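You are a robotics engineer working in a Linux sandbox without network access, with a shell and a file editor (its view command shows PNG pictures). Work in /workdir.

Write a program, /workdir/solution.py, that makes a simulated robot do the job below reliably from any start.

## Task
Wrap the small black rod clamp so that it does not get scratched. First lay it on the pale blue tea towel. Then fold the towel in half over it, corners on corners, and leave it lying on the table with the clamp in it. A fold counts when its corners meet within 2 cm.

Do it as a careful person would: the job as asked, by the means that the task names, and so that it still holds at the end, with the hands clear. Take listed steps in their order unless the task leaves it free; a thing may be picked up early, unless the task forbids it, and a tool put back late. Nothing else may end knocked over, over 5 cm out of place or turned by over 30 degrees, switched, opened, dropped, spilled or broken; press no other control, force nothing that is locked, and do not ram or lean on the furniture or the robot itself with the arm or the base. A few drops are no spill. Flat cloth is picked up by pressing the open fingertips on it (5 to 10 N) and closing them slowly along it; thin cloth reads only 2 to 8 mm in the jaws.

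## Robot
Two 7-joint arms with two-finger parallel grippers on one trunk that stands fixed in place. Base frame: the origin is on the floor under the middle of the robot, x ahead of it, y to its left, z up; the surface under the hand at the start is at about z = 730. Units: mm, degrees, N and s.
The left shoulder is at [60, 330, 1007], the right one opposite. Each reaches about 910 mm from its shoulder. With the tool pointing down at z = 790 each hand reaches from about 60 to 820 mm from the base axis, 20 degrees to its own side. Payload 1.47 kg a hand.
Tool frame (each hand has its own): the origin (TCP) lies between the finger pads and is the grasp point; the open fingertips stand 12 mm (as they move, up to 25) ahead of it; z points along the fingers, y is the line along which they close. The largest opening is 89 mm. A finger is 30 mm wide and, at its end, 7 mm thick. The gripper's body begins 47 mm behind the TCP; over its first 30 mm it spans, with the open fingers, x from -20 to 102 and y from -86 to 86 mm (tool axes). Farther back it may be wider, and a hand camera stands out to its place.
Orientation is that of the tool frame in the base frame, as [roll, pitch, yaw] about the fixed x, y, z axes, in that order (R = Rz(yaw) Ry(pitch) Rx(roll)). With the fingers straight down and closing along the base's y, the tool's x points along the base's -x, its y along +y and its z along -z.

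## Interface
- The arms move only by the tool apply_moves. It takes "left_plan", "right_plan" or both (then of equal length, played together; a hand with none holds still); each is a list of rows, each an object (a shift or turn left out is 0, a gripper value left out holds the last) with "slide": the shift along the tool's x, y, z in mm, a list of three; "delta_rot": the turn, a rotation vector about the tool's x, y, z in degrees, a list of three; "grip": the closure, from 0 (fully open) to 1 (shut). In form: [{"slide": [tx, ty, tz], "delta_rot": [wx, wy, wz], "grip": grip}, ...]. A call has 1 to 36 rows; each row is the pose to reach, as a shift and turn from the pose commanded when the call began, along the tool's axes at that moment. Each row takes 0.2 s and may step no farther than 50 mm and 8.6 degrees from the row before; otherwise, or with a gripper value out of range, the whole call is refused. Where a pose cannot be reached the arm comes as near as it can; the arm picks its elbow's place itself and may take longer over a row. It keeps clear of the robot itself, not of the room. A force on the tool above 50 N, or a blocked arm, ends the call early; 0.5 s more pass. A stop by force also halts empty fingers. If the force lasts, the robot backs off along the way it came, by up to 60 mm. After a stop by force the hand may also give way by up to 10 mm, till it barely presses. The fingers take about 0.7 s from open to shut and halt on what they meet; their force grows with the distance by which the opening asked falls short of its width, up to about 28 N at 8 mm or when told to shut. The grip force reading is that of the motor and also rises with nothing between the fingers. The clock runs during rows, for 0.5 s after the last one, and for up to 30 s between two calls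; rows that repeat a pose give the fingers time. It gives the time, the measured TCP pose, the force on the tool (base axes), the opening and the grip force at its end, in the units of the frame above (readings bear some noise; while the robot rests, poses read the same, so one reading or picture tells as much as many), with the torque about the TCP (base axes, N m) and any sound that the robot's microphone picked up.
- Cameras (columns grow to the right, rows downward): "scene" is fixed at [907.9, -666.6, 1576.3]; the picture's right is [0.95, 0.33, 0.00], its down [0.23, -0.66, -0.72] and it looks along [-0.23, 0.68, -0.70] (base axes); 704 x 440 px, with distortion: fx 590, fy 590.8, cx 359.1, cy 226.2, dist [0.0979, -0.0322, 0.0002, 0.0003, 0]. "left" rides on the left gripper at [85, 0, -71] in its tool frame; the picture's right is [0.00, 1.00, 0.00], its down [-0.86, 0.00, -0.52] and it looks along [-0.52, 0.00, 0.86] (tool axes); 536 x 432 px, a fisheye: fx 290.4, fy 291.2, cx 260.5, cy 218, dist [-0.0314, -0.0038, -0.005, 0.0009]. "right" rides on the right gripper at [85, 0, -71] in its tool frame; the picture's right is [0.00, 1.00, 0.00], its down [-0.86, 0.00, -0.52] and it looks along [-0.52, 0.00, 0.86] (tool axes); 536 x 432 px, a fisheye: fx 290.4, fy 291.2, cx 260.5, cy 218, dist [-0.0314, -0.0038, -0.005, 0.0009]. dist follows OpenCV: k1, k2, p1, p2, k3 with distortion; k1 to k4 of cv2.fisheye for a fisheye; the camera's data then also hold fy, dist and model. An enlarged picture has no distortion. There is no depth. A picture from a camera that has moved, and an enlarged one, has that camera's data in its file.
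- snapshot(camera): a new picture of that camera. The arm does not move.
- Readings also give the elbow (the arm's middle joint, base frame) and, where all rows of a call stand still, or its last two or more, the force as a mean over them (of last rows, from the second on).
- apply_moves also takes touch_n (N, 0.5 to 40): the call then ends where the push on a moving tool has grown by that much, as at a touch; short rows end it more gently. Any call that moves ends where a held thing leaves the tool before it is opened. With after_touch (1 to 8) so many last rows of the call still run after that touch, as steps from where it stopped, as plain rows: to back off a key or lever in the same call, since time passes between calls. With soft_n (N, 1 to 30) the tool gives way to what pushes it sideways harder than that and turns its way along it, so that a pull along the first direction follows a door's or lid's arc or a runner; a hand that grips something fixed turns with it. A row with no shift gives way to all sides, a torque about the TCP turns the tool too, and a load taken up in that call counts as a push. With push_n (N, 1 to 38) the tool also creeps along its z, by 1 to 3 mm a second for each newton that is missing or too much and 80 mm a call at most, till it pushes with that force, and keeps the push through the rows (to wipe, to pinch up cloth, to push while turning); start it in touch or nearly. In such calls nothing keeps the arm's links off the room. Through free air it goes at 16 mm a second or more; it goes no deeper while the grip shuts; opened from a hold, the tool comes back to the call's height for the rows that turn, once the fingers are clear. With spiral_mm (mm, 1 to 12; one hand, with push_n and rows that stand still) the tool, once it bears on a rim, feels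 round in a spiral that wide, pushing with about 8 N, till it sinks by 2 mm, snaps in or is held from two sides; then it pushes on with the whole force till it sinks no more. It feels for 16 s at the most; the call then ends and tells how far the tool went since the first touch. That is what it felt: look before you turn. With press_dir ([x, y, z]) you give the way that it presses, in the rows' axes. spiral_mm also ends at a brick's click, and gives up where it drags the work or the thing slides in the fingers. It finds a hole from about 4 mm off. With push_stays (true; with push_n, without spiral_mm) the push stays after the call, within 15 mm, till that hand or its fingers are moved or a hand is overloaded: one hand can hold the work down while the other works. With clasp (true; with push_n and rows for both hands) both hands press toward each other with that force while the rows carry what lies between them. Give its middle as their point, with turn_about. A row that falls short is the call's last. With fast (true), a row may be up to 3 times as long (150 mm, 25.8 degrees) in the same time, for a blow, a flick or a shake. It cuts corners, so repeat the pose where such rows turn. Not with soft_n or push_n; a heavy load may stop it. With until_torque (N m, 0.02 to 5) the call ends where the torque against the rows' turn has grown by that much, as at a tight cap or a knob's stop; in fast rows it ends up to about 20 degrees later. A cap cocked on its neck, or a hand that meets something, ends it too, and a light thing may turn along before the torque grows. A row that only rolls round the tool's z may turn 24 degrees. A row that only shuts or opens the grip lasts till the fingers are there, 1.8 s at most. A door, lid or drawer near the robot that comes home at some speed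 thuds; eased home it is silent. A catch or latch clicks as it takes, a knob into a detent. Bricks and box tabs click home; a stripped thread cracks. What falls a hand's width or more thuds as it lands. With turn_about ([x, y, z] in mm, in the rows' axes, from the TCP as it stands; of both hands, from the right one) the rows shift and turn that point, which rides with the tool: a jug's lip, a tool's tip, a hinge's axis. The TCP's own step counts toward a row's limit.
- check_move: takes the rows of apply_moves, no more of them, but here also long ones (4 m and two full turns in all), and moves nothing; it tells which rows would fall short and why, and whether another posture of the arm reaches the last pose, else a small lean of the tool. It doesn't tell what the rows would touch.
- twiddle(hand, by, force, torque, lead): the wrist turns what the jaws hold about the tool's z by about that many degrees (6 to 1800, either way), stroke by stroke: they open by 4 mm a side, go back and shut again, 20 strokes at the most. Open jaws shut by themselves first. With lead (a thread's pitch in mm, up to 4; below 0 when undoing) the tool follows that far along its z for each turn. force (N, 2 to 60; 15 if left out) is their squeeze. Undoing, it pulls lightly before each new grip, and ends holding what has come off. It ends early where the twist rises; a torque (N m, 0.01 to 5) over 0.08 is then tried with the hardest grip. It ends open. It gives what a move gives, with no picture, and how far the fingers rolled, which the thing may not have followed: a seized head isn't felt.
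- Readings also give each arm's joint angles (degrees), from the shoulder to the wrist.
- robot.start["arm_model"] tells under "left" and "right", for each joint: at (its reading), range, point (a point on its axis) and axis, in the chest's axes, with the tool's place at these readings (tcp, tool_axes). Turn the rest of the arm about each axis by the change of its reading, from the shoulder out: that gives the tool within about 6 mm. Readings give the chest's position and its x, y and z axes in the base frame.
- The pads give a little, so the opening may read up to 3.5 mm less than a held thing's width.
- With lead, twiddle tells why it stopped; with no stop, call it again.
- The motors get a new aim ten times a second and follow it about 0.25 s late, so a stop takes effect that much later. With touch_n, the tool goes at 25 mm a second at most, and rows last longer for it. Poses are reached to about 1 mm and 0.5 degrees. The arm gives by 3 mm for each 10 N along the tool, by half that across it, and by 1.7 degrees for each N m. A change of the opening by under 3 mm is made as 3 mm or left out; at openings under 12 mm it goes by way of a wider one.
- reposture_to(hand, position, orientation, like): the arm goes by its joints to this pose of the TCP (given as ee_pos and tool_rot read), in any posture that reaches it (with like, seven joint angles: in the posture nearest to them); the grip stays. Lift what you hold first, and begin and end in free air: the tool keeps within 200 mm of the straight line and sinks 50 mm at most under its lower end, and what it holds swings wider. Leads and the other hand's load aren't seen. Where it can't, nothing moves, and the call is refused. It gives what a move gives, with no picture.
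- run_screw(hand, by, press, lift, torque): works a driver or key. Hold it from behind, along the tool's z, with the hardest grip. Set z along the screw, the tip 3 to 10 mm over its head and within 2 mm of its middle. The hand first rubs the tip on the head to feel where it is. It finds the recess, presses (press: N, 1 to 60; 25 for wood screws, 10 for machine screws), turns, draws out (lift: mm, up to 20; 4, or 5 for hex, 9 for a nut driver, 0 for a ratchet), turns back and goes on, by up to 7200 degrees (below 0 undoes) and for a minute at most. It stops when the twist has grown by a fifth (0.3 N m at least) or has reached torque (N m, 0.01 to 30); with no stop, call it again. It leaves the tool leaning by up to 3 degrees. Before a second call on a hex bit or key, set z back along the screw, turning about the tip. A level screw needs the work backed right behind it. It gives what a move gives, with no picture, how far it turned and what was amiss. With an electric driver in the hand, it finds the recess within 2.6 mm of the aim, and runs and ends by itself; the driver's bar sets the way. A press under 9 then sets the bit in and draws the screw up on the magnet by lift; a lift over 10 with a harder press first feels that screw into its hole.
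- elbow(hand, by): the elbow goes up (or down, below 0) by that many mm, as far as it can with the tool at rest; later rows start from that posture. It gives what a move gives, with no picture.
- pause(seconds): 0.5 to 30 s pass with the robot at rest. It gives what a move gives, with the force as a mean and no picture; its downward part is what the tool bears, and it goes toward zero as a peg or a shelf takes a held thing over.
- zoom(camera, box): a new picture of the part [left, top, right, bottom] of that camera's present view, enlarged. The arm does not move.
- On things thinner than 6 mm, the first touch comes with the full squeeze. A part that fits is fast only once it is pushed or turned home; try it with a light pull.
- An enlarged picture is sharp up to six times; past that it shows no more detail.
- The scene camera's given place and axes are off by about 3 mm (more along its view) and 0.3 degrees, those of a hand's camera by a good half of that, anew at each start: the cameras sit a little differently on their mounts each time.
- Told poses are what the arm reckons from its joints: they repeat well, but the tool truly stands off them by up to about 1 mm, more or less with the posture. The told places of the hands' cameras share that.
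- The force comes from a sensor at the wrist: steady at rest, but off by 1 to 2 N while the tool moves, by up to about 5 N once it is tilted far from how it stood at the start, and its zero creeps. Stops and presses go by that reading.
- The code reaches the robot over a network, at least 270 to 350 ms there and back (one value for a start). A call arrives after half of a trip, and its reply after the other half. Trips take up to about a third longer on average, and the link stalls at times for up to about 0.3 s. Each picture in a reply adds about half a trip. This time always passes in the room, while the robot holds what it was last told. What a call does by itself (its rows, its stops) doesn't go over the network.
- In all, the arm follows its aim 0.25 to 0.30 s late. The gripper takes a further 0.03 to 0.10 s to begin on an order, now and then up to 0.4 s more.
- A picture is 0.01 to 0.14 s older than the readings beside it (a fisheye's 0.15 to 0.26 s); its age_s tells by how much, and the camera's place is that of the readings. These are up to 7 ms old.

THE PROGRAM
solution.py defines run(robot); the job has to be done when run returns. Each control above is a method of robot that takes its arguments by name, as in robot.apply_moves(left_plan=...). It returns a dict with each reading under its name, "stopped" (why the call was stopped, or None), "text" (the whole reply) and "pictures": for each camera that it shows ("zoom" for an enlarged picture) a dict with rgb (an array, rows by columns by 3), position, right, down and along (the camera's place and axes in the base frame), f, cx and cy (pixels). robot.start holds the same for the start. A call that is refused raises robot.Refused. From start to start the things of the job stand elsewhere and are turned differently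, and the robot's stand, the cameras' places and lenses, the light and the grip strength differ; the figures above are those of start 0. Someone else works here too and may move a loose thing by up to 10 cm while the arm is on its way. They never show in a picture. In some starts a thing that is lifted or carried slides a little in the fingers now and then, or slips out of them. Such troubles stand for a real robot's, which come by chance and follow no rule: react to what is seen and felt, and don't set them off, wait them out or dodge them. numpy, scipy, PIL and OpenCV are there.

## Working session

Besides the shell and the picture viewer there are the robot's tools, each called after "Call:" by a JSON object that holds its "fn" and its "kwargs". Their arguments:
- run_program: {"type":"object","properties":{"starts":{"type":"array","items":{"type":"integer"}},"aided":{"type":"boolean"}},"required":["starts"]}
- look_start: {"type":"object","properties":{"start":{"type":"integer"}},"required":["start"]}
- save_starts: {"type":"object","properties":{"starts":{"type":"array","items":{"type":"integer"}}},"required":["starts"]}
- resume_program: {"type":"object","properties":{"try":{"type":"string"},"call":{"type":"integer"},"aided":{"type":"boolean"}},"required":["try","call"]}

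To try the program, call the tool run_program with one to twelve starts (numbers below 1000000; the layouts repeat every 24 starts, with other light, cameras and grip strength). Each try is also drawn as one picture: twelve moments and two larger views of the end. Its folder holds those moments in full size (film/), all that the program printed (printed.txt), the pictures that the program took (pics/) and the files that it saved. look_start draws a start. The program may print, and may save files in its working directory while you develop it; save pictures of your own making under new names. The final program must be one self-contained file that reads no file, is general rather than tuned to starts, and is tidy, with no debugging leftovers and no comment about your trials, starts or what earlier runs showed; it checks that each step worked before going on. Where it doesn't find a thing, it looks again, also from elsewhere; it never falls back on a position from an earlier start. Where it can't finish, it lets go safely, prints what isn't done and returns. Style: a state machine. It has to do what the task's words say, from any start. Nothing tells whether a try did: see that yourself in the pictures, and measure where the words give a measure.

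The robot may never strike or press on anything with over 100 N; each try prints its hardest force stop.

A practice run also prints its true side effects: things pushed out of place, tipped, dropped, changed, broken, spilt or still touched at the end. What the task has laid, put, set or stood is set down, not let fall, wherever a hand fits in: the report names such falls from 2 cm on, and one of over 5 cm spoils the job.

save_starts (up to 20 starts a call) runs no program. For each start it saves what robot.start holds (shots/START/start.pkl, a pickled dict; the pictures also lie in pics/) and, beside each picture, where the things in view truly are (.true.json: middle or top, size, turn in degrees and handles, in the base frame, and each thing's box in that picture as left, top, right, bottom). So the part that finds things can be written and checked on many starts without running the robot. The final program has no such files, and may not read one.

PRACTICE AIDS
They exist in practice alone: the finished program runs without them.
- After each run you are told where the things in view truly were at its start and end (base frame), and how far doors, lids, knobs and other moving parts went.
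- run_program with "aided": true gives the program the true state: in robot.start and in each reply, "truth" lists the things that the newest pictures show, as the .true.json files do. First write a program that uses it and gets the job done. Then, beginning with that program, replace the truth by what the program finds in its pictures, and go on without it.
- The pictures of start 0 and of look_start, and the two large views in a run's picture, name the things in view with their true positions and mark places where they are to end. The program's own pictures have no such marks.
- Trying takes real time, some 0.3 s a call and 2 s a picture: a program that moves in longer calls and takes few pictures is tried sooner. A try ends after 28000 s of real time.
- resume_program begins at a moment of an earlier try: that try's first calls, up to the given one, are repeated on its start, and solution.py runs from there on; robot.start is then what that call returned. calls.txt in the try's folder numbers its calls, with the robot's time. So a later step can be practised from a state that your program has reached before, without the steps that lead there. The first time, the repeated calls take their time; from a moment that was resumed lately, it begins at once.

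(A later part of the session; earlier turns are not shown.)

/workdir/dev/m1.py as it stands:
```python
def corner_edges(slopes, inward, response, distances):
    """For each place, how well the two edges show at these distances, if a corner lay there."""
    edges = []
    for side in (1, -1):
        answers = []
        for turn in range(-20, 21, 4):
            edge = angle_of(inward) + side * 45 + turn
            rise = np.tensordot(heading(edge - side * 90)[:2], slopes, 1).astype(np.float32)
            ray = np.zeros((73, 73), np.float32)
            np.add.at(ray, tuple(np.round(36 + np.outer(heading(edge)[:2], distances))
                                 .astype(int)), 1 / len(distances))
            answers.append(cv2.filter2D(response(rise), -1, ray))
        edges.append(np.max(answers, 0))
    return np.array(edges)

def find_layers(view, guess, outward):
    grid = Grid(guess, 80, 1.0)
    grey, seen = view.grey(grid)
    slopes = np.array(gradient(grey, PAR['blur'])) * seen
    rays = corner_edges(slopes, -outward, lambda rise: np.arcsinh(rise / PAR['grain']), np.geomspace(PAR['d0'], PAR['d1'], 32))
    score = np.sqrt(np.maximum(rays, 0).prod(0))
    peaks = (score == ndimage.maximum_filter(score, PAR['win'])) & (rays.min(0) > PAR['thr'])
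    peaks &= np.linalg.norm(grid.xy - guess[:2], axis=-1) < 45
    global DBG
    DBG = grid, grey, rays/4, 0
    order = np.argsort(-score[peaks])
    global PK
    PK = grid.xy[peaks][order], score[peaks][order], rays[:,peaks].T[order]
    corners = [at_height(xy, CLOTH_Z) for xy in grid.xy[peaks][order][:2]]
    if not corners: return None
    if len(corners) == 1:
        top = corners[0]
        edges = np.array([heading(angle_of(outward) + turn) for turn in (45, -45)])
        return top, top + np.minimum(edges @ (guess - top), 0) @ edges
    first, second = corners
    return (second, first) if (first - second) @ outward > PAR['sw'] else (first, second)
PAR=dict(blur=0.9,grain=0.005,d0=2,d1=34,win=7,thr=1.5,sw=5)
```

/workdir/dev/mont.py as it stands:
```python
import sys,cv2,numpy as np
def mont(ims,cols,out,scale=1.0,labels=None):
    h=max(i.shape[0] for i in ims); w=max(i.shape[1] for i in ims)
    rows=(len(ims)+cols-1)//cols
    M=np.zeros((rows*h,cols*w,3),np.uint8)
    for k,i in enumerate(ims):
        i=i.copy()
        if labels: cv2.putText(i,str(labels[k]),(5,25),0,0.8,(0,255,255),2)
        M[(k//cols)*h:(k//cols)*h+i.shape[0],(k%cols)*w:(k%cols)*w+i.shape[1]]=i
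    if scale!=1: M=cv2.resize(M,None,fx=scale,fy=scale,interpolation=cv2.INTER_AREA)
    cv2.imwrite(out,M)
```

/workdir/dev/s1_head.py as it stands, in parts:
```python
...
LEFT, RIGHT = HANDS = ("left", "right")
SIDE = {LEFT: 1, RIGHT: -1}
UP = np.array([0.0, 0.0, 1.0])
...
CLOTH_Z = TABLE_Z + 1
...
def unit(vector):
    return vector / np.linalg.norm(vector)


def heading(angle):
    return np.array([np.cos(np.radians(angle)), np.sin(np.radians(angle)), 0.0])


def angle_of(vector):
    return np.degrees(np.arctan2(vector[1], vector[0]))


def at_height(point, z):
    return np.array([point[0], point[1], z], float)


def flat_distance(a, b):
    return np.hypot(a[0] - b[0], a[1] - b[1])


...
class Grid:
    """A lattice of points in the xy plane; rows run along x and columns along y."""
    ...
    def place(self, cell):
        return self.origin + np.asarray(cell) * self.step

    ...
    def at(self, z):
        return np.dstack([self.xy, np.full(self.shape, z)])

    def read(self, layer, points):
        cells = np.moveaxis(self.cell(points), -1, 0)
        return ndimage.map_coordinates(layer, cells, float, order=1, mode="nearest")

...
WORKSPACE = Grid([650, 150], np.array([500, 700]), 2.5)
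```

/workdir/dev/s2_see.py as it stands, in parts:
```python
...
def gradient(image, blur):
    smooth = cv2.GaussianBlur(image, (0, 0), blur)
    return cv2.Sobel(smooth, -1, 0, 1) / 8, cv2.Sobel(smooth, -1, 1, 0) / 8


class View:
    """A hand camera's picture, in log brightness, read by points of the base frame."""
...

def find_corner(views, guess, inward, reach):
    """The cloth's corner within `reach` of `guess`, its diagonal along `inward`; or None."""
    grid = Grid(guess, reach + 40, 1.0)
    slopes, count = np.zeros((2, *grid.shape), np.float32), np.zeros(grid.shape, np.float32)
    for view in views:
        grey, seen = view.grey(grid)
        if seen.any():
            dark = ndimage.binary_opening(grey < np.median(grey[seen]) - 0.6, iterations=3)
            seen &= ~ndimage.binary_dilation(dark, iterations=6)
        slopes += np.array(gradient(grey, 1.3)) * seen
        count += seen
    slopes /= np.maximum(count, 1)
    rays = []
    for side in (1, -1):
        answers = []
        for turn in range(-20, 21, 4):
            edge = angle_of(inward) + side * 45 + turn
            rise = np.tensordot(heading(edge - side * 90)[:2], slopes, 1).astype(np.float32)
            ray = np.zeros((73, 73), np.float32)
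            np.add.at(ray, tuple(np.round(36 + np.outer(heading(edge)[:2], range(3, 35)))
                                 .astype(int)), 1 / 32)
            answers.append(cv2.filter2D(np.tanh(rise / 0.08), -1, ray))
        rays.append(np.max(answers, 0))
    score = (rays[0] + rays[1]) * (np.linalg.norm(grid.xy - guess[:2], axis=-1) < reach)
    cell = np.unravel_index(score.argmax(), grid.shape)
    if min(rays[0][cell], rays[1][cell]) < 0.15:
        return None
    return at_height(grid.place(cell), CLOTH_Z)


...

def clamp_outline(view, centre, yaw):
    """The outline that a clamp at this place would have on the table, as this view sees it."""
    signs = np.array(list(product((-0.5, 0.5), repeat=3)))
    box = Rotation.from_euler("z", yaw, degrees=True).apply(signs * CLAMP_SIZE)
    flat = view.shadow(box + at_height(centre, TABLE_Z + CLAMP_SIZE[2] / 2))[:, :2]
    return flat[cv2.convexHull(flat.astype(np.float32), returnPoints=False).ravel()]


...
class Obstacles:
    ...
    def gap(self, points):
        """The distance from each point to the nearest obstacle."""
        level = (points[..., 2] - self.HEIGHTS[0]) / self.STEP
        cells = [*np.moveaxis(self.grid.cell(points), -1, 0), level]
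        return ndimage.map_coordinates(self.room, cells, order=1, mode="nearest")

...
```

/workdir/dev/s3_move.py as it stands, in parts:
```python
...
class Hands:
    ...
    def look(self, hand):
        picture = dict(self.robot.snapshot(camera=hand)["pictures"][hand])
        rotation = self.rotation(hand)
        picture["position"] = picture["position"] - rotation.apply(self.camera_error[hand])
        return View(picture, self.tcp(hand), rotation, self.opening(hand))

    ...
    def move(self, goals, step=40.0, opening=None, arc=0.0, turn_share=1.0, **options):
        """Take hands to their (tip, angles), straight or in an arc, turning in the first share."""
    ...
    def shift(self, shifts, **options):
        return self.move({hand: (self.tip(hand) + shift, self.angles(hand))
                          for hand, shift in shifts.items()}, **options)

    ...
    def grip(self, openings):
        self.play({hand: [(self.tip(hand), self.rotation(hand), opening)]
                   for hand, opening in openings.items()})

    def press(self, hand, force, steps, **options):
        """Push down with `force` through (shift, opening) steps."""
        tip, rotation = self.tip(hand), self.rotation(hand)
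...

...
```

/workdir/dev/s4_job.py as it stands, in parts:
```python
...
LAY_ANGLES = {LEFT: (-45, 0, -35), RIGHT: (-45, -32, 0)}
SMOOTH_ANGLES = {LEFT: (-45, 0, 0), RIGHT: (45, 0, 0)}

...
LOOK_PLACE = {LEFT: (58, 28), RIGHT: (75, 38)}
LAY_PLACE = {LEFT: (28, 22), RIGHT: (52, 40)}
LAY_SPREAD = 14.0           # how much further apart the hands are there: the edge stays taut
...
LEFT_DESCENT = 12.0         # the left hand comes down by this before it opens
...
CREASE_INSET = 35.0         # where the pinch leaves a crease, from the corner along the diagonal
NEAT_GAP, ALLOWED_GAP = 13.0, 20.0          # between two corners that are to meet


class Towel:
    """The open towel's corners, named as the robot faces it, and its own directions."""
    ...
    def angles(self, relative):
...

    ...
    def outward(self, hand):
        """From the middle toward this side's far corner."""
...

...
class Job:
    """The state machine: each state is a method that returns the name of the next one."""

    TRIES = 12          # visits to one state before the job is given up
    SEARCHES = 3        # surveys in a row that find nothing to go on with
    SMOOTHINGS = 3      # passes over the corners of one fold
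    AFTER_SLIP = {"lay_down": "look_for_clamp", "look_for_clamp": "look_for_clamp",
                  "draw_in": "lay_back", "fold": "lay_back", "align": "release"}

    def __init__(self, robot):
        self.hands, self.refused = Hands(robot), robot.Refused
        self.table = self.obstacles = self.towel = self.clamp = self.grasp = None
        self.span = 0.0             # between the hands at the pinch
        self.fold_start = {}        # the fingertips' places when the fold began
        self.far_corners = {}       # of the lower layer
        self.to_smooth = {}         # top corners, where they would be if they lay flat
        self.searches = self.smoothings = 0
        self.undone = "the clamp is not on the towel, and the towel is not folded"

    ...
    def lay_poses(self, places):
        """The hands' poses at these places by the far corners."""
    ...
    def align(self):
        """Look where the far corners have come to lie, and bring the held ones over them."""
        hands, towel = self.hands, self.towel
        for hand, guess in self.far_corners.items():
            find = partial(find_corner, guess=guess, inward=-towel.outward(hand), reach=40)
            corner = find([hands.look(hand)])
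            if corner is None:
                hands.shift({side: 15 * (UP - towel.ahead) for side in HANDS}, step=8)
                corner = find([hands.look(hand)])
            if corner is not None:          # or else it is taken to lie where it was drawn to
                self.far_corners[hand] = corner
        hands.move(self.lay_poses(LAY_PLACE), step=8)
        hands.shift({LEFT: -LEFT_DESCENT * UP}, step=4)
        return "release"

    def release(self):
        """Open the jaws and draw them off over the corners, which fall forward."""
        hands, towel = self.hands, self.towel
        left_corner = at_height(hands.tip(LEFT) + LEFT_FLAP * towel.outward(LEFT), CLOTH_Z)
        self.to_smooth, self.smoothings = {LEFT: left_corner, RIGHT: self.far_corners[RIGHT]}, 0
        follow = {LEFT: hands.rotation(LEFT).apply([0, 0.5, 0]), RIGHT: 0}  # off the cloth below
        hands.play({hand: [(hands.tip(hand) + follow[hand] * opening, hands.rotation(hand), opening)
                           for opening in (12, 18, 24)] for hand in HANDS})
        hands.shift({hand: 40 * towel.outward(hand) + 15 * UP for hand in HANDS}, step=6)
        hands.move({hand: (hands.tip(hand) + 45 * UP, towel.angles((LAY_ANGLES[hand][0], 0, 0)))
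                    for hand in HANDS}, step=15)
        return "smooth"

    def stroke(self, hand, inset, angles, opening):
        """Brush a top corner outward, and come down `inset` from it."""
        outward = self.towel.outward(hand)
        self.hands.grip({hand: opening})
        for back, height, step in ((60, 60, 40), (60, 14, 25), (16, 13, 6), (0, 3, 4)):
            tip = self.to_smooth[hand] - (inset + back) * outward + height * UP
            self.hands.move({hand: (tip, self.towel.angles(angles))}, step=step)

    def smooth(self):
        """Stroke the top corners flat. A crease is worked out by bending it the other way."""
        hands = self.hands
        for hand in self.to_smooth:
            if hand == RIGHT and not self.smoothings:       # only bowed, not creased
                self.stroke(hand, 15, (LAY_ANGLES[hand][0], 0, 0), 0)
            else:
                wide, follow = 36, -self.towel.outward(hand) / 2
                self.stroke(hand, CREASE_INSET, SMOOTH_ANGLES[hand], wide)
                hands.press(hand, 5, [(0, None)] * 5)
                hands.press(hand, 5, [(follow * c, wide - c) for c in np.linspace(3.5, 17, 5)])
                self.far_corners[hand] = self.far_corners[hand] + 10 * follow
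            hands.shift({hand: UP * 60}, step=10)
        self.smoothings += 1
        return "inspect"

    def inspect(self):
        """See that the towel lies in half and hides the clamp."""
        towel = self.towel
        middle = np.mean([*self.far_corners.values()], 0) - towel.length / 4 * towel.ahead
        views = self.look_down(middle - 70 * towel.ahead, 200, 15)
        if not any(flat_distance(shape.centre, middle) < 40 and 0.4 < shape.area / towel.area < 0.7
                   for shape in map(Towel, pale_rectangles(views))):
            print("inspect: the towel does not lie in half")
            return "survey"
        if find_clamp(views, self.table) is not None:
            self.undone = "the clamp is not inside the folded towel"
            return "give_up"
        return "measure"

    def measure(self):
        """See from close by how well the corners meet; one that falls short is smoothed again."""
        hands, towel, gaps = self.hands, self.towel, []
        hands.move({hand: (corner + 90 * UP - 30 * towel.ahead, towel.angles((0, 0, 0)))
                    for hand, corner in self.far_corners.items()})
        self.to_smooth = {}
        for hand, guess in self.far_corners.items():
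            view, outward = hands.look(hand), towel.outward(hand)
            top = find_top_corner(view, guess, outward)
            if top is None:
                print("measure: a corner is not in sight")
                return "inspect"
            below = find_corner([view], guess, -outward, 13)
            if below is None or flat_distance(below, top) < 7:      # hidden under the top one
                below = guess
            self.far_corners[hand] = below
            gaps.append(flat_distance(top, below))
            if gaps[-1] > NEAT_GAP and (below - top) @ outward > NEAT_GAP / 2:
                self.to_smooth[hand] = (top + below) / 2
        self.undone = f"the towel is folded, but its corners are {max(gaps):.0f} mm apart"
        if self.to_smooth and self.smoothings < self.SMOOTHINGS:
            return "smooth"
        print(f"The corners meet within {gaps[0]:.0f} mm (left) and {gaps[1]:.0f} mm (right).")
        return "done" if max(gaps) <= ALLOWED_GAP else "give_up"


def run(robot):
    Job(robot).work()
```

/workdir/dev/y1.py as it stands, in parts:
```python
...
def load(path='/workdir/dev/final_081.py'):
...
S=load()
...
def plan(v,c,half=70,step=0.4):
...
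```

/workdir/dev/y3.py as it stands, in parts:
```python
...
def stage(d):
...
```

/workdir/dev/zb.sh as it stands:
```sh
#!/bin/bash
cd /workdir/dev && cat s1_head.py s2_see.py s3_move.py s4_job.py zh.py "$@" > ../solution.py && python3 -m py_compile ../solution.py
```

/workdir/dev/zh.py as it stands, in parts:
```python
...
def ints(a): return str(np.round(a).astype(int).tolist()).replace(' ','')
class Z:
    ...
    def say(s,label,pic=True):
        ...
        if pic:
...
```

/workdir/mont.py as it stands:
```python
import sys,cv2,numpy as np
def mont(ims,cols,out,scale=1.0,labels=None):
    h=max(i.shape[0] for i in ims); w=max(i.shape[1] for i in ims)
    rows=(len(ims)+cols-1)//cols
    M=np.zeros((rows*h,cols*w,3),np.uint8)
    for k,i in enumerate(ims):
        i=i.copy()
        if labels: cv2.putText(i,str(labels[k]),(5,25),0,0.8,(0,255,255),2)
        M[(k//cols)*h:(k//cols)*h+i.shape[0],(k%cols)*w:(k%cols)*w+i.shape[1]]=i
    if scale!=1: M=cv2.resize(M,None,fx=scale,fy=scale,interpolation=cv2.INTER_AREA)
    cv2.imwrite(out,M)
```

```bash
cd /workdir/dev && sed -i "s/slopes = np.array(gradient(grey, PAR\['blur'\])) \* seen/slopes = (np.array(gradient(grey, PAR['blur'])) - PAR['k']*np.array(gradient(grey, PAR['b2']))) * seen/; s/sw=5)/sw=2,k=1,b2=3)/" m1.py && cat > y9.py <<'EOF'
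from y1 import *
import pickle
D=pickle.load(open('/workdir/dev/meas.pkl','rb'))
exec(open('/workdir/dev/m1.py').read(),S.__dict__)
u=S.heading(9.6); v=S.heading(99.6); S.PAR['thr']=0.3
Vs=[S.View(p,tcp,Rotation.from_matrix(R),op) for lab,h,p,tcp,R,op,top,bot in D]
def test(**kw):
    P0=dict(S.PAR); S.PAR.update(kw); T=[];F=[]
    for V,(lab,h,p,tcp,R,op,top,bot) in zip(Vs,D):
        o=S.unit(u+S.SIDE[h]*v); S.find_layers(V,S.at_height(bot,731),o); xy,sc,r=S.PK; m=r.min(1)
        dt=np.linalg.norm(xy-top[:2],axis=1); db=np.linalg.norm(xy-bot[:2],axis=1)
        if S.flat_distance(top,bot)>11.5: T.append((min(m[dt<7].max(initial=0),m[db<6].max(initial=0)),lab))
        else: F.append((m[(dt>11)&(db>11)].max(initial=0),lab))
    print(kw,'true',[(round(float(a),2),b) for a,b in sorted(T)[:3]],'false',[(round(float(a),2),b) for a,b in sorted(F)[::-1][:3]]); S.PAR.update(P0)
for kw in eval(sys.argv[1]): test(**kw)
EOF
python3 y9.py "[dict(k=0),dict(k=0,blur=0.6),dict(),dict(blur=0.6),dict(b2=2),dict(b2=2,blur=0.6),dict(b2=5),dict(d0=3),dict(d0=4),dict(d0=3,blur=0.6),dict(grain=0.01),dict(grain=0.01,d0=3,blur=0.6),dict(grain=0.0025,d0=3,blur=0.6)]"
```

```text
{'k': 0} true [(2.02, '082:66r'), (2.15, '082:60l'), (2.54, '082:63r')] false [(1.81, '053:7l26'), (1.81, '071:33l24'), (1.79, '082:63l')]
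{'k': 0, 'blur': 0.6} true [(2.17, '082:66r'), (2.31, '082:60l'), (2.55, '082:63r')] false [(1.9, '082:63l'), (1.74, '071:33l24'), (1.73, '053:7l26')]
{} true [(1.73, '082:66r'), (1.78, '082:60l'), (1.98, '082:63r')] false [(1.31, '053:7r27'), (1.22, '071:2r32'), (1.21, '082:67r')]
{'blur': 0.6} true [(1.91, '082:66r'), (2.01, '082:60l'), (2.05, '054:25r25')] false [(1.49, '053:7r27'), (1.34, '082:62r'), (1.31, '082:69r')]
{'b2': 2} true [(1.36, '082:66r'), (1.49, '082:60l'), (1.7, '054:25r25')] false [(1.11, '053:7r27'), (1.0, '082:62r'), (0.97, '082:63l')]
{'b2': 2, 'blur': 0.6} true [(1.6, '082:66r'), (1.79, '082:60l'), (1.83, '054:25r25')] false [(1.32, '053:7r27'), (1.2, '082:62r'), (1.14, '082:69r')]
{'b2': 5} true [(1.9, '082:60l'), (1.98, '082:63r'), (2.0, '082:66r')] false [(1.42, '082:67r'), (1.39, '054:29l24'), (1.35, '053:7r27')]
{'d0': 3} true [(1.67, '082:66r'), (1.72, '054:20r25'), (1.76, '082:60l')] false [(1.25, '053:7r27'), (1.18, '082:67r'), (1.16, '082:69r')]
{'d0': 4} true [(1.55, '082:66r'), (1.58, '054:25r25'), (1.59, '054:20r25')] false [(1.24, '082:67r'), (1.19, '053:7r27'), (1.12, '071:24r25')]
{'d0': 3, 'blur': 0.6} true [(1.73, '082:66r'), (1.81, '054:25r25'), (1.85, '054:20r25')] false [(1.43, '053:7r27'), (1.31, '082:69r'), (1.3, '082:67r')]
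{'grain': 0.01} true [(1.17, '082:66r'), (1.24, '082:60l'), (1.56, '054:25r25')] false [(0.89, '053:7r27'), (0.78, '082:63l'), (0.78, '071:2r32')]
{'grain': 0.01, 'd0': 3, 'blur': 0.6} true [(1.16, '082:66r'), (1.45, '082:60l'), (1.45, '054:20r25')] false [(0.98, '053:7r27'), (0.86, '082:62r'), (0.85, '054:29l24')]
{'grain': 0.0025, 'd0': 3, 'blur': 0.6} true [(2.15, '054:25r25'), (2.26, '054:20r25'), (2.28, '071:34r25')] false [(1.92, '053:7r27'), (1.91, '082:69r'), (1.88, '082:67r')]
```

```bash
cd /workdir/dev && mkdir -p old/v081 && cp s1_head.py s2_see.py s3_move.py s4_job.py old/v081/ && python3 - <<'EOF'
s=open('s2_see.py').read()
a=s.index('def find_corner('); b=s.index('def clamp_outline(')
s=s[:a]+'''def corner_edges(slopes, inward, response, distances):
    """For each place, how well two edges show at these distances, as if a corner lay there."""
    edges = []
    for side in (1, -1):
        answers = []
        for turn in range(-20, 21, 4):
            edge = angle_of(inward) + side * 45 + turn
            rise = np.tensordot(heading(edge - side * 90)[:2], slopes, 1).astype(np.float32)
            ray = np.zeros((73, 73), np.float32)
            cells = np.round(36 + np.outer(heading(edge)[:2], distances)).astype(int)
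            np.add.at(ray, tuple(cells), 1 / len(distances))
            answers.append(cv2.filter2D(response(rise), -1, ray))
        edges.append(np.max(answers, 0))
    return np.array(edges)


def find_corner(views, guess, inward, reach):
    """The cloth's corner within `reach` of `guess`, its diagonal along `inward`; or None."""
    grid = Grid(guess, reach + 40, 1.0)
    slopes, count = np.zeros((2, *grid.shape), np.float32), np.zeros(grid.shape, np.float32)
    for view in views:
        grey, seen = view.grey(grid)
        if seen.any():
            dark = ndimage.binary_opening(grey < np.median(grey[seen]) - 0.6, iterations=3)
            seen &= ~ndimage.binary_dilation(dark, iterations=6)
        slopes += np.array(gradient(grey, 1.3)) * seen
        count += seen
    slopes /= np.maximum(count, 1)
    edges = corner_edges(slopes, inward, lambda rise: np.tanh(rise / 0.08), range(3, 35))
    score = edges.sum(0) * (np.linalg.norm(grid.xy - guess[:2], axis=-1) < reach)
    cell = np.unravel_index(score.argmax(), grid.shape)
    if edges.min(0)[cell] < 0.15:
        return None
    return at_height(grid.place(cell), CLOTH_Z)


def find_layers(view, guess, outward):
    """The corners of the upper and the lower layer, given a `guess` of the lower; or None."""
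    grid = Grid(guess, 80, 1.0)
    grey, seen = view.grey(grid)
    sharp = np.subtract(gradient(grey, 0.9), gradient(grey, 3)) * seen      # without soft shading
    edges = corner_edges(sharp, -outward, lambda rise: np.arcsinh(rise / 0.005),
                         np.geomspace(2, 34, 32))
    score = np.maximum(edges, 0).prod(0)
    peaks = (score == ndimage.maximum_filter(score, 7)) & (edges.min(0) > 1.5)
    peaks &= np.linalg.norm(grid.xy - guess[:2], axis=-1) < 45
    corners = [at_height(xy, CLOTH_Z) for xy in grid.xy[peaks][np.argsort(-score[peaks])[:2]]]
    if len(corners) == 1:       # the lower one is hidden, so it cannot lie further out
        sides = np.array([heading(angle_of(outward) + turn) for turn in (45, -45)])
        return corners[0], corners[0] + np.minimum(sides @ (guess - corners[0]), 0) @ sides
    if corners and (corners[0] - corners[1]) @ outward > 2:
        corners.reverse()
    return corners or None


'''+s[b:]
open('s2_see.py','w').write(s)

s=open('s4_job.py').read()
s=s.replace('''NEAT_GAP, ALLOWED_GAP = 13.0, 20.0          # between two corners that are to meet
''','''BRUSH_HEIGHTS = (9, 7, 5)   # of the fingertips above the cloth, pass by pass
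NEAT_GAP, ALLOWED_GAP = 14.0, 20.0          # between two corners that are to meet
''')
s=s.replace("    SMOOTHINGS = 3      # passes over the corners of one fold\n","")
s=s.replace('''        self.to_smooth = {}         # top corners, where they would be if they lay flat
        self.searches = self.smoothings = 0
''','''        self.top_corners = {}       # of the upper layer
        self.searches = self.brushings = 0
''')
s=s.replace("self.to_smooth, self.smoothings = {LEFT: left_corner, RIGHT: self.far_corners[RIGHT]}, 0","self.top_corners, self.brushings = {LEFT: left_corner, RIGHT: self.far_corners[RIGHT]}, 0")
s=s.replace("tip = self.to_smooth[hand] - (inset","tip = self.top_corners[hand] - (inset")
a=s.index('    def smooth(self):'); b=s.index('    def inspect(self):')
s=s[:a]+'''    def smooth(self):
        """Stroke the top corners flat. The left one's crease is bent the other way as well."""
        hands, wide, follow = self.hands, 36, -self.towel.outward(LEFT) / 2
        self.stroke(LEFT, CREASE_INSET, SMOOTH_ANGLES, wide)
        hands.press(LEFT, 5, [(0, None)] * 5)
        hands.press(LEFT, 5, [(follow * c, wide - c) for c in np.linspace(3.5, 17, 5)])
        self.far_corners[LEFT] = self.far_corners[LEFT] + 10 * follow
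        hands.shift({LEFT: UP * 60}, step=10)
        self.stroke(RIGHT, 15, SMOOTH_ANGLES, 0)
        hands.shift({RIGHT: UP * 60}, step=10)
        return "inspect"

'''+s[b:]
s=s.replace("SMOOTH_ANGLES = {LEFT: (-45, 0, 0), RIGHT: (45, 0, 0)}","SMOOTH_ANGLES = (-45, 0, 0)")
s=s.replace("def stroke(self, hand, inset, angles, opening):","def stroke(self, hand, inset, opening):").replace("self.hands.move({hand: (tip, self.towel.angles(angles))}, step=step)","self.hands.move({hand: (tip, self.towel.angles(SMOOTH_ANGLES))}, step=step)")
s=s.replace("CREASE_INSET, SMOOTH_ANGLES, wide)","CREASE_INSET, wide)").replace("15, SMOOTH_ANGLES, 0)","15, 0)")
a=s.index('    def measure(self):'); b=s.index('def run(robot)')
s=s[:a]+'''    def gap(self, hand):
        return flat_distance(self.top_corners[hand], self.far_corners[hand])

    def measure(self):
        """See from close by how well the corners meet."""
        hands, towel = self.hands, self.towel
        hands.move({hand: (corner + 90 * UP - 30 * towel.ahead, towel.angles((0, 0, 0)))
                    for hand, corner in self.far_corners.items()})
        for hand, guess in self.far_corners.items():
            layers = find_layers(hands.look(hand), guess, towel.outward(hand))
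            if layers is None:
                print("measure: a corner is not in sight")
                return "inspect"
            self.top_corners[hand], self.far_corners[hand] = layers
        left, right = map(self.gap, HANDS)
        print(f"The corners meet within {left:.0f} mm (left) and {right:.0f} mm (right).")
        self.undone = f"the towel is folded, but its corners are {max(left, right):.0f} mm apart"
        if max(left, right) > NEAT_GAP and self.brushings < len(BRUSH_HEIGHTS):
            return "brush"
        return "done" if max(left, right) <= ALLOWED_GAP else "give_up"

    def brush(self):
        """Sweep the upper layer's slack along an edge toward the worse corner, till that meets."""
        hands, towel, hand = self.hands, self.towel, max(HANDS, key=self.gap)
        top, below = self.top_corners[hand], self.far_corners[hand]
        across, along = sorted([towel.ahead, SIDE[hand] * towel.left], key=(below - top).dot)
        start = top - 85 * along - 18 * across
        hands.grip({hand: 0})
        for height, step in ((50, 40), (BRUSH_HEIGHTS[self.brushings], 10)):
            hands.move({hand: (start + height * UP, towel.angles((0, 0, 0)))}, step=step)
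        self.brushings += 1
        for stride in range(1, 13):
            layers = find_layers(hands.look(hand), below, towel.outward(hand))
            if not layers or flat_distance(layers[1], below) > 8 or (below - layers[0]) @ along < 7:
                break
            hands.move({hand: (start + height * UP + 7 * stride * along, hands.angles(hand))})
        hands.shift({hand: UP * 60}, step=10)
        return "inspect"


'''+s[b:]
open('s4_job.py','w').write(s)
EOF
cat > z2.py <<'EOF'
def run(robot):
    z=Z(robot); K=z.K; job=Job(robot); job.table=np.ones(WORKSPACE.shape)
    job.towel=Towel(np.array([[773,-171,731],[728,129,731],[430,79,731],[475,-222,731.]]))
    job.far_corners={LEFT:at_height(K[0],CLOTH_Z),RIGHT:at_height(K[3],CLOTH_Z)}
    job.inspect=lambda:'measure'
    global find_layers; fl=find_layers; V=[]
    def spy(view,guess,o):
        r=fl(view,guess,o); V.append((view.picture,view.tcp,view.tool_axes,view.opening,guess,o))
        if view.opening<20: print('none' if not r else ints((z.B@(r[0]-guess))[:2])+ints((z.B@(r[1]-guess))[:2]),end=' ')
        return r
    find_layers=spy
    st='measure'
    while st not in('done','give_up'):
        if st=='measure': z.say('true',False); job.hands.grip({h:89 for h in HANDS})
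        st=getattr(job,st)()
    pickle.dump(V,open('spy.pkl','wb'))
EOF
./zb.sh z2.py
```

```text
(no output)
```

Call:
{"fn": "resume_program", "kwargs": {"try": "082_start69", "call": 91, "aided": true}}

```text
start 69: the program ran to its end; ended at 216 s after 36 calls; force stops 0; side effects: none; picture: runs/090_start69/film.png
truly, at the start (base frame, mm): rod clamp middle [680.0, 387.0, 742.0], turned 13.0 degrees; tea towel middle [549.0, -51.0, 731.0], its own corners [[678.0, 129.0, 731.0], [380.0, 79.0, 731.0], [425.0, -221.0, 731.0], [723.0, -171.0, 731.0]], 100% lying open; tea table top top [665.0, 300.0, 730.0], turned -90.0 degrees; mug middle [470.0, 418.0, 777.0], turned -140.0 degrees; mug middle [650.0, 489.0, 777.0], turned -100.0 degrees; mug middle [500.0, 589.0, 777.0], turned 180.0 degrees; flask cup middle [850.0, 400.0, 962.0], turned -90.0 degrees; vacuum flask middle [850.0, 400.0, 856.0], turned -90.0 degrees
truly, at the end (base frame, mm): tea towel middle [575.0, -46.0, 735.0], its own corners [[627.0, 112.0, 731.0], [630.0, 102.0, 736.0], [659.0, -182.0, 732.0], [660.0, -181.0, 731.0]], 51% lying open; tea table top top [665.0, 300.0, 730.0], turned -90.0 degrees; mug middle [470.0, 418.0, 777.0], turned -140.0 degrees; vacuum flask middle [850.0, 400.0, 856.0], turned -90.0 degrees; mug middle [650.0, 489.0, 777.0], turned -100.0 degrees; flask cup middle [850.0, 400.0, 962.0], turned -90.0 degrees
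true gap 3,-15,4|-1,-1,1 bot 0,0,0|0,0,0
The corners meet within 16 mm (left) and 1 mm (right).
[2,-14][1,-2] [2,-14][1,-2] [2,-14][2,-2] [2,-14][1,-2] [1,-13][1,-1] [-1,-8][1,0] [-1,-9][1,0] [-1,-9][1,0] [-1,-10][1,0] [-1,-9][1,0] [1,0][0,0] true gap 2,-10,5|-1,-1,1 bot 0,1,0|0,0,0
The corners meet within 11 mm (left) and 1 mm (right).
```

Call:
{"fn": "resume_program", "kwargs": {"try": "082_start66", "call": 91, "aided": true}}

```text
start 66: the program ran to its end; ended at 207 s after 38 calls; force stops 0; side effects: none; picture: runs/091_start66/film.png
truly, at the start (base frame, mm): rod clamp middle [361.0, 236.0, 742.0], turned -93.0 degrees; tea towel middle [549.0, -51.0, 731.0], its own corners [[678.0, 129.0, 731.0], [380.0, 79.0, 731.0], [425.0, -222.0, 731.0], [723.0, -171.0, 731.0]], 100% lying open; tea table top top [665.0, 300.0, 730.0], turned -90.0 degrees; mug middle [470.0, 431.0, 777.0], turned -140.0 degrees; mug middle [650.0, 501.0, 777.0], turned -100.0 degrees; flask cup middle [850.0, 400.0, 962.0], turned -90.0 degrees; vacuum flask middle [850.0, 400.0, 856.0], turned -90.0 degrees; mug middle [500.0, 601.0, 777.0], turned 180.0 degrees
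truly, at the end (base frame, mm): tea towel middle [580.0, -41.0, 736.0], its own corners [[623.0, 111.0, 731.0], [625.0, 106.0, 733.0], [660.0, -175.0, 733.0], [668.0, -173.0, 731.0]], 48% lying open; tea table top top [665.0, 300.0, 730.0], turned -90.0 degrees; mug middle [470.0, 431.0, 777.0], turned -140.0 degrees; vacuum flask middle [850.0, 400.0, 856.0], turned -90.0 degrees; flask cup middle [850.0, 400.0, 962.0], turned -90.0 degrees; mug middle [650.0, 501.0, 777.0], turned -100.0 degrees
true gap 1,-5,2|-20,-3,1 bot 0,0,0|0,0,0
The corners meet within 6 mm (left) and 22 mm (right).
[-19,-4][1,0] [-20,-5][2,0] [-20,-4][1,0] [-20,-5][1,0] [-21,-5][0,0] [-21,-5][0,0] [-21,-5][0,-1] [-22,14][0,-1] [-21,14][0,0] [-18,13][0,0] [-12,14][2,1] [-6,15][2,2] true gap 1,-5,2|-8,-1,2 bot 0,0,0|2,2,0
The corners meet within 6 mm (left) and 9 mm (right).
```

Call:
{"fn": "resume_program", "kwargs": {"try": "071_start2", "call": 105, "aided": true}}

```text
start 2: the program ran to its end; ended at 257 s after 66 calls; force stops 0; side effects: none; picture: runs/092_start2/film.png
truly, at the start (base frame, mm): rod clamp middle [347.0, 319.0, 742.0], turned 28.0 degrees; tea towel middle [549.0, -51.0, 731.0], its own corners [[678.0, 129.0, 731.0], [380.0, 79.0, 731.0], [425.0, -222.0, 731.0], [723.0, -171.0, 731.0]], 100% lying open; tea table top top [665.0, 300.0, 730.0], turned -90.0 degrees; mug middle [470.0, 369.0, 777.0], turned -140.0 degrees; mug middle [650.0, 439.0, 777.0], turned -100.0 degrees; mug middle [500.0, 539.0, 777.0], turned 180.0 degrees
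truly, at the end (base frame, mm): rod clamp middle [562.0, -46.0, 743.0], turned -83.0 degrees; tea towel middle [576.0, -53.0, 735.0], its own corners [[636.0, 107.0, 731.0], [637.0, 85.0, 739.0], [649.0, -194.0, 732.0], [658.0, -191.0, 731.0]], 51% lying open; tea table top top [665.0, 300.0, 730.0], turned -90.0 degrees; mug middle [470.0, 369.0, 777.0], turned -140.0 degrees; mug middle [650.0, 439.0, 777.0], turned -100.0 degrees; vacuum flask middle [850.0, 400.0, 856.0], turned -90.0 degrees; flask cup middle [850.0, 400.0, 962.0], turned -90.0 degrees
truly, parts that move: kettle lid turns from 0 (shut) to 82 (open) degrees: -0 at the start, -0 to -0 on the way, -0 at the end; kettle switch turns from 0 (shut) to 14 (open) degrees: 0 at the start, 0 to 0 on the way, 0 at the end; water cooler cold paddle turns from 0 (shut) to 22 (open) degrees: -0 at the start, -0 to -0 on the way, -0 at the end
true gap -4,-23,12|-9,-2,1 bot 0,0,0|0,0,0
The corners meet within 27 mm (left) and 11 mm (right).
[-16,-11][-2,0] [-15,-13][-2,0] [-15,-13][-1,0] [-15,-14][-1,0] [-14,-16][-1,-1] [-15,-17][-1,0] [-14,-19][-2,0] [-14,-19][-1,0] [-15,-21][-1,-1] [-14,-21][-1,0] [-12,-21][-1,-1] [-2,0][-2,0] true gap -1,-22,8|-9,-2,1 bot 0,0,0|0,0,0
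The corners meet within 23 mm (left) and 11 mm (right).
[-1,-8][-1,1] [-1,-24][-1,1] [0,-24][0,1] [0,-24][-1,1] [-1,1][-1,0] true gap -1,-22,8|-9,-2,1 bot 0,0,0|0,0,0
The corners meet within 24 mm (left) and 11 mm (right).
[-1,1][-1,0] true gap -1,-22,8|-9,-2,1 bot 0,0,0|0,0,0
The corners meet within 24 mm (left) and 10 mm (right).
```

```bash
cd /workdir/dev && cat s1_head.py s2_see.py s3_move.py s4_job.py > cur.py && cat > y10.py <<'EOF'
from y3 import *
N=load('/workdir/dev/cur.py'); ims=[];lb=[]
for d in sorted(sum([glob.glob(f'/workdir/runs/{r}_start*') for r in sys.argv[1].split(',')],[])):
    st=stage(d); s=d.split('start')[1]+' '
    for h in st:
        o=S.unit(u+S.SIDE[h]*v); s+=' '+h[0]
        for f in st[h][1]:
            W=view(f,89,N); guess=S.at_height(W.tcp+30*u,731); r=N.find_layers(W,guess,o)
            s+=' none' if r is None else f' ({(r[0]-r[1])@u:.0f},{(r[0]-r[1])@v*S.SIDE[h]:.0f})'
            if len(st[h][1])>1 and h=='left' and d[-2:] in('52','53'): ims.append(plan(W,guess-25*o,70,0.4)[1]); lb.append(d[-2:])
    print(s,end=' |')
if ims: mont(ims,5,'/workdir/v/a.png',0.9,lb)
EOF
python3 y10.py 081,082
```

```text
48  l (-7,0) r (2,-8) |49  l (1,1) r (1,-9) |50  l (0,0) r (-0,-9) |51  l (-6,-7) r (10,-11) |52  l (-2,-28) (4,-16) r (0,8) (-7,5) |53  l (0,0) (0,0) (0,0) r (8,-12) (7,-9) (9,-9) |54  l (-6,-1) r (-0,-5) |55  l (0,0) r (12,-13) |56  l (0,0) r (6,-11) |57  l (2,-10) r (0,4) |58  l (0,1) r (-13,10) |59  l (3,-11) r (4,3) |60  l (-0,-6) (0,0) (-5,-19) r (-24,-2) (19,15) (19,14) |61  l (0,0) r (0,-6) |62  l (0,0) r (1,-8) |63  l (-6,0) r (9,-9) |64  l (2,-0) (1,-6) (1,-7) r (-21,2) (-17,1) (-16,0) |65  l (0,0) r (2,-10) |66  l (1,-5) r (-21,4) |67  l (-7,-1) r (5,-8) |68  l (0,0) r (6,-10) |69  l (2,-16) r (-0,2) |70  l (0,0) r (4,-10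) |71  l (4,-11) r (1,-5) |
```

View /workdir/v/a.png

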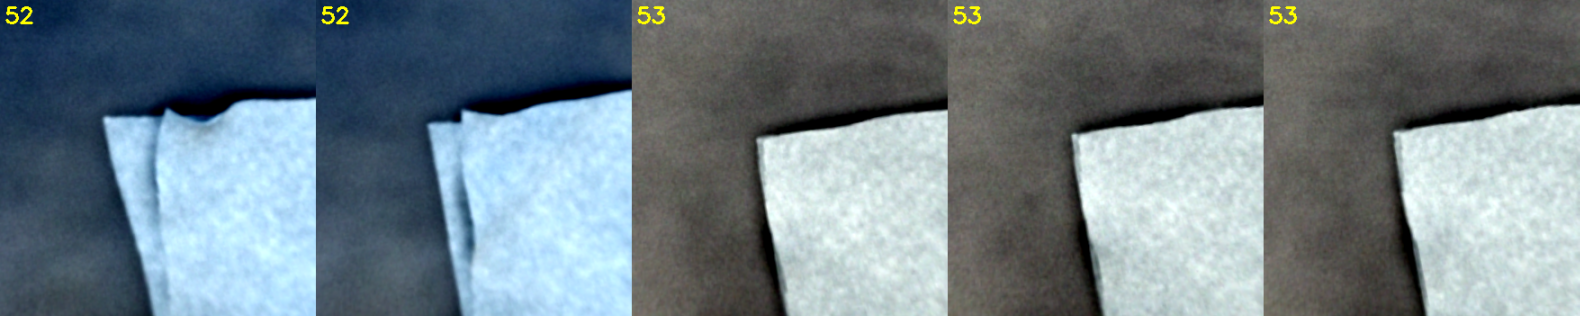

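```bash
cd /workdir/dev && python3 - <<'EOF'
s=open('s2_see.py').read()
a=s.index("    if corners and (corners[0] - corners[1]) @ outward > 2:"); b=s.index('def clamp_outline(')
s=s[:a]+'''    corners.sort(key=lambda corner: 0.7 * corner @ outward - flat_distance(corner, guess))
    return corners or None


'''+s[b:]
open('s2_see.py','w').write(s)

s=open('s4_job.py').read()
s=s.replace("RIGHT: (52, 40)}","RIGHT: (54, 40)}")
s=s.replace('''BRUSH_HEIGHTS = (9, 7, 5)   # of the fingertips above the cloth, pass by pass
NEAT_GAP, ALLOWED_GAP = 14.0, 20.0          # between two corners that are to meet
''','''NEAT_GAP, ALLOWED_GAP = 15.0, 20.0          # between two corners that are to meet

# What is tried in turn on a corner that falls short: a method's name, and its height or force.
REMEDIES = {LEFT: [("uncrease", 5), ("brush", 9), ("uncrease", 5), ("brush", 7)],
            RIGHT: [("brush", 9), ("brush", 7), ("brush", 5)]}
''')
s=s.replace('''        self.searches = self.brushings = 0
''','''        self.remedies = {}          # those not yet tried on this fold
        self.searches = 0
''')
s=s.replace('''        hands, towel = self.hands, self.towel
        for hand, guess in self.far_corners.items():
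            find = partial(''','''        hands, towel, expected = self.hands, self.towel, self.far_corners[RIGHT]
        for hand, guess in self.far_corners.items():
            find = partial(''')
s=s.replace('''        hands.move(self.lay_poses(LAY_PLACE), step=8)
        hands.shift({LEFT: -LEFT_DESCENT * UP}, step=4)
''','''        hands.move(self.lay_poses(LAY_PLACE), step=8)
        slid_back = (expected - self.far_corners[RIGHT]) @ towel.ahead
        slack = np.clip(1.5 * (slid_back - 4), 0, 12)       # in the fold, where it would pleat
        hands.shift({LEFT: -LEFT_DESCENT * UP, RIGHT: slack * towel.ahead}, step=4)
''')
s=s.replace("self.top_corners, self.brushings = {LEFT: left_corner, RIGHT: self.far_corners[RIGHT]}, 0",
"self.top_corners = {LEFT: left_corner, RIGHT: self.far_corners[RIGHT]}\n        self.remedies = {hand: list(REMEDIES[hand]) for hand in HANDS}")
a=s.index('    def stroke(self'); b=s.index('    def inspect(self):')
s=s[:a]+'''    def stroke(self, hand, place, opening):
        """Sweep outward over a top corner, which may stand up, and come down at `place`."""
        self.hands.grip({hand: opening})
        for back, height, step in ((60, 60, 40), (60, 14, 25), (16, 13, 6), (0, 3, 4)):
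            tip = place - back * self.towel.outward(hand) + height * UP
            self.hands.move({hand: (tip, self.towel.angles(SMOOTH_ANGLES))}, step=step)

    def uncrease(self, corner):
        """Work the pinch's crease out of the left corner by bending it the other way."""
        hands, wide, inward = self.hands, 36, -self.towel.outward(LEFT)
        self.stroke(LEFT, corner + CREASE_INSET * inward, wide)
        hands.press(LEFT, 5, [(0, None)] * 5)
        hands.press(LEFT, 5, [(inward * c / 2, wide - c) for c in np.linspace(3.5, 17, 5)])
        self.far_corners[LEFT] = self.far_corners[LEFT] + 5 * inward
        hands.shift({LEFT: UP * 60}, step=10)

    def brush(self, hand, height):
        """Sweep the upper layer along an edge toward its corner, and stop when that meets."""
        hands, towel = self.hands, self.towel
        top, below = self.top_corners[hand], self.far_corners[hand]
        across, along = sorted([towel.ahead, SIDE[hand] * towel.left], key=(below - top).dot)
        start, angles = top - 85 * along - 18 * across + height * UP, towel.angles((0, 0, 0))
        hands.grip({hand: 0})
        hands.move({hand: (start + 40 * UP, angles)})
        for way in range(0, 85, 6):
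            hands.move({hand: (start + way * along, angles)}, step=10)
            layers = find_layers(hands.look(hand), below, towel.outward(hand))
            if not layers or flat_distance(layers[1], below) > 6 or (below - layers[0]) @ along < 7:
                break
        hands.shift({hand: UP * 60}, step=10)

    def smooth(self):
        """Stroke both top corners flat."""
        self.uncrease(self.top_corners[LEFT])
        self.stroke(RIGHT, self.top_corners[RIGHT] - 15 * self.towel.outward(RIGHT), 0)
        self.hands.shift({RIGHT: UP * 60}, step=10)
        return "inspect"

'''+s[b:]
a=s.index('        if max(left, right) > NEAT_GAP'); b=s.index('def run(robot)')
s=s[:a]+'''        return "mend"

    def mend(self):
        """Try the next remedy on the worse corner, unless it is neat or nothing is left to try."""
        hand = max(HANDS, key=self.gap)
        if self.gap(hand) <= NEAT_GAP or not self.remedies[hand]:
            return "done" if self.gap(hand) <= ALLOWED_GAP else "give_up"
        height = self.remedies[hand].pop(0)
        if height is None:
            self.uncrease((self.top_corners[hand] + self.far_corners[hand]) / 2)
        else:
            self.brush(hand, height)
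        return "inspect"


'''+s[b:]
s=s.replace('''# What is tried in turn on a corner that falls short: a method's name, and its height or force.
REMEDIES = {LEFT: [("uncrease", 5), ("brush", 9), ("uncrease", 5), ("brush", 7)],
            RIGHT: [("brush", 9), ("brush", 7), ("brush", 5)]}
''','''# What is tried in turn on a corner that misses: brushing at this height, or (None) uncreasing.
REMEDIES = {LEFT: (None, 9, None, 7), RIGHT: (9, 7, 5)}
''')
open('s4_job.py','w').write(s)
EOF
sed -i "s/    job.inspect=lambda:'measure'/    job.inspect=lambda:'measure'; job.remedies={h:list(REMEDIES[h]) for h in HANDS}/" z2.py; ./zb.sh z2.py
```

```text
(no output)
```

Call:
{"fn": "resume_program", "kwargs": {"try": "081_start52", "call": 122, "aided": true}}

```text
start 52: the program ran to its end; ended at 279 s after 53 calls; force stops 0; side effects: none; picture: runs/093_start52/film.png
truly, at the start (base frame, mm): rod clamp middle [352.0, 212.0, 742.0], turned 81.0 degrees; tea towel middle [549.0, -101.0, 731.0], its own corners [[678.0, 79.0, 731.0], [380.0, 29.0, 731.0], [425.0, -272.0, 731.0], [723.0, -221.0, 731.0]], 100% lying open; tea table top top [665.0, 250.0, 730.0], turned -90.0 degrees; mug middle [525.0, 280.0, 777.0], turned -140.0 degrees; mug middle [556.0, 450.0, 777.0], turned 180.0 degrees; mug middle [706.0, 350.0, 777.0], turned -100.0 degrees; flask cup middle [850.0, 350.0, 962.0], turned -90.0 degrees; vacuum flask middle [850.0, 350.0, 856.0], turned -90.0 degrees
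truly, at the end (base frame, mm): tea towel middle [574.0, -96.0, 735.0], its own corners [[623.0, 62.0, 731.0], [631.0, 49.0, 732.0], [654.0, -235.0, 731.0], [659.0, -230.0, 731.0]], 52% lying open; tea table top top [665.0, 250.0, 730.0], turned -90.0 degrees; mug middle [525.0, 280.0, 777.0], turned -140.0 degrees; mug middle [706.0, 350.0, 777.0], turned -100.0 degrees; vacuum flask middle [850.0, 350.0, 856.0], turned -90.0 degrees; mug middle [556.0, 450.0, 777.0], turned 180.0 degrees; flask cup middle [850.0, 350.0, 962.0], turned -90.0 degrees
truly, parts that move: kettle lid turns from 0 (shut) to 82 (open) degrees: -0 at the start, -0 to -0 on the way, -0 at the end; kettle switch turns from 0 (shut) to 14 (open) degrees: 0 at the start, 0 to 0 on the way, 0 at the end
true gap 2,-28,2|-6,-4,0 bot 0,0,0|0,0,0
The corners meet within 28 mm (left) and 9 mm (right).
true gap 7,-14,1|-6,-4,0 bot -5,-8,0|-1,2,0
The corners meet within 16 mm (left) and 8 mm (right).
[7,-13][0,1] [7,-13][0,0] [7,-14][0,-1] [8,-14][0,0] [8,-14][0,0] [8,-14][-1,0] [7,-14][0,0] [8,-14][-1,0] [8,-14][2,-1] [8,-14][-1,0] [8,-14][0,-1] [8,-14][0,-1] [0,-1][0,-1] true gap 7,-14,1|-6,-4,0 bot -5,-8,0|-1,2,0
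The corners meet within 15 mm (left) and 8 mm (right).
```

Call:
{"fn": "resume_program", "kwargs": {"try": "082_start60", "call": 99, "aided": true}}

```text
start 60: the program ran to its end; ended at 230 s after 42 calls; force stops 0; side effects: none; picture: runs/094_start60/film.png
truly, at the start (base frame, mm): rod clamp middle [564.0, 238.0, 742.0], turned -7.0 degrees; tea towel middle [599.0, -51.0, 731.0], its own corners [[728.0, 129.0, 731.0], [430.0, 79.0, 731.0], [475.0, -222.0, 731.0], [773.0, -171.0, 731.0]], 100% lying open; tea table top top [715.0, 300.0, 730.0], turned -90.0 degrees; mug middle [612.0, 400.0, 777.0], turned -100.0 degrees; mug middle [431.0, 330.0, 777.0], turned -140.0 degrees; flask cup middle [900.0, 400.0, 962.0], turned -90.0 degrees; vacuum flask middle [900.0, 400.0, 856.0], turned -90.0 degrees; mug middle [461.0, 500.0, 777.0], turned 180.0 degrees
truly, at the end (base frame, mm): tea towel middle [582.0, -55.0, 736.0], its own corners [[635.0, 97.0, 731.0], [636.0, 91.0, 739.0], [649.0, -198.0, 732.0], [662.0, -196.0, 731.0]], 50% lying open; tea table top top [715.0, 300.0, 730.0], turned -90.0 degrees; mug middle [431.0, 330.0, 777.0], turned -140.0 degrees; mug middle [612.0, 400.0, 777.0], turned -100.0 degrees; vacuum flask middle [900.0, 400.0, 856.0], turned -90.0 degrees; mug middle [461.0, 500.0, 777.0], turned 180.0 degrees; flask cup middle [900.0, 400.0, 962.0], turned -90.0 degrees
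truly, parts that move: kettle switch turns from 0 (shut) to 14 (open) degrees: 0 at the start, 0 to 0 on the way, 0 at the end; kettle lid turns from 0 (shut) to 82 (open) degrees: -0 at the start, -0 to -0 on the way, -0 at the end; water cooler cold paddle turns from 0 (shut) to 22 (open) degrees: -0 at the start, -0 to -0 on the way, -0 at the end
true gap 2,-5,7|-21,0,6 bot 0,0,0|0,0,0
The corners meet within 5 mm (left) and 24 mm (right).
[-25,-1][-3,-3] [-24,-1][-2,-3] [-25,-1][-3,-1] [-25,-1][-3,-2] [-24,-1][-2,-2] [-19,0][-2,-1] [-41,14][-1,-1] [-21,-1][1,0] [-21,-1][1,0] [-20,0][1,1] [-19,0][1,0] [-15,18][2,0] [-11,0][3,1] [3,1][0,0] true gap 1,-6,8|-13,-1,1 bot 1,0,0|4,1,0
The corners meet within 6 mm (left) and 3 mm (right).
```

Call:
{"fn": "resume_program", "kwargs": {"try": "081_start58", "call": 91, "aided": true}}

```text
start 58: the program ran to its end; ended at 290 s after 108 calls; force stops 0; side effects: none; picture: runs/095_start58/film.png
truly, at the start (base frame, mm): rod clamp middle [576.0, 151.0, 742.0], turned -166.0 degrees; tea towel middle [649.0, -101.0, 731.0], its own corners [[778.0, 79.0, 731.0], [480.0, 29.0, 731.0], [525.0, -272.0, 731.0], [823.0, -221.0, 731.0]], 100% lying open; tea table top top [765.0, 250.0, 730.0], turned -90.0 degrees; mug middle [633.0, 350.0, 777.0], turned -100.0 degrees; mug middle [453.0, 280.0, 777.0], turned -140.0 degrees; mug middle [483.0, 450.0, 777.0], turned 180.0 degrees; flask cup middle [950.0, 350.0, 962.0], turned -90.0 degrees; vacuum flask middle [950.0, 350.0, 856.0], turned -90.0 degrees
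truly, at the end (base frame, mm): rod clamp middle [570.0, -102.0, 743.0], turned 98.0 degrees; tea towel middle [589.0, -107.0, 736.0], its own corners [[635.0, 44.0, 731.0], [634.0, 48.0, 732.0], [681.0, -236.0, 731.0], [670.0, -247.0, 731.0]], 52% lying open; tea table top top [765.0, 250.0, 730.0], turned -90.0 degrees; mug middle [453.0, 280.0, 777.0], turned -140.0 degrees; mug middle [633.0, 350.0, 777.0], turned -100.0 degrees; mug middle [483.0, 450.0, 777.0], turned 180.0 degrees
truly, parts that move: kettle lid turns from 0 (shut) to 82 (open) degrees: -0 at the start, -0 to -0 on the way, -0 at the end; kettle switch turns from 0 (shut) to 14 (open) degrees: 0 at the start, 0 to 0 on the way, 0 at the end; water cooler cold paddle turns from 0 (shut) to 22 (open) degrees: -0 at the start, -0 to -0 on the way, -0 at the end
true gap -1,4,1|12,10,0 bot 0,0,0|0,0,0
The corners meet within 5 mm (left) and 17 mm (right).
[12,9][1,-1] [11,9][1,-2] [12,10][1,-1] [11,10][1,-1] [11,10][1,-1] [11,11][1,-1] [12,10][1,-1] [11,10][1,0] [12,11][1,0] [11,11][0,0] [11,11][1,0] [11,11][-1,0] none true gap -1,4,1|12,10,0 bot 0,0,0|0,0,0
The corners meet within 6 mm (left) and 16 mm (right).
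[11,9][0,-2] [11,9][0,-2] [10,10][0,-1] [10,10][0,-1] [10,10][-1,-1] [10,10][-1,-1] [11,10][0,-1] [11,10][-1,-1] [11,10][0,-1] [12,11][-1,-1] [10,11][0,0] [11,11][0,0] none true gap -1,4,1|12,10,0 bot 0,0,0|0,0,0
The corners meet within 6 mm (left) and 16 mm (right).
[11,8][0,-3] [10,8][0,-2] [10,9][0,-2] [11,9][0,-2] [10,9][0,-2] [10,9][0,-2] [11,9][0,-2] [11,9][0,-2] [11,10][0,-1] [12,9][-1,-1] [12,9][-1,-1] [12,9][0,-1] none true gap -1,4,1|12,10,0 bot 0,0,0|0,0,0
The corners meet within 5 mm (left) and 16 mm (right).
```

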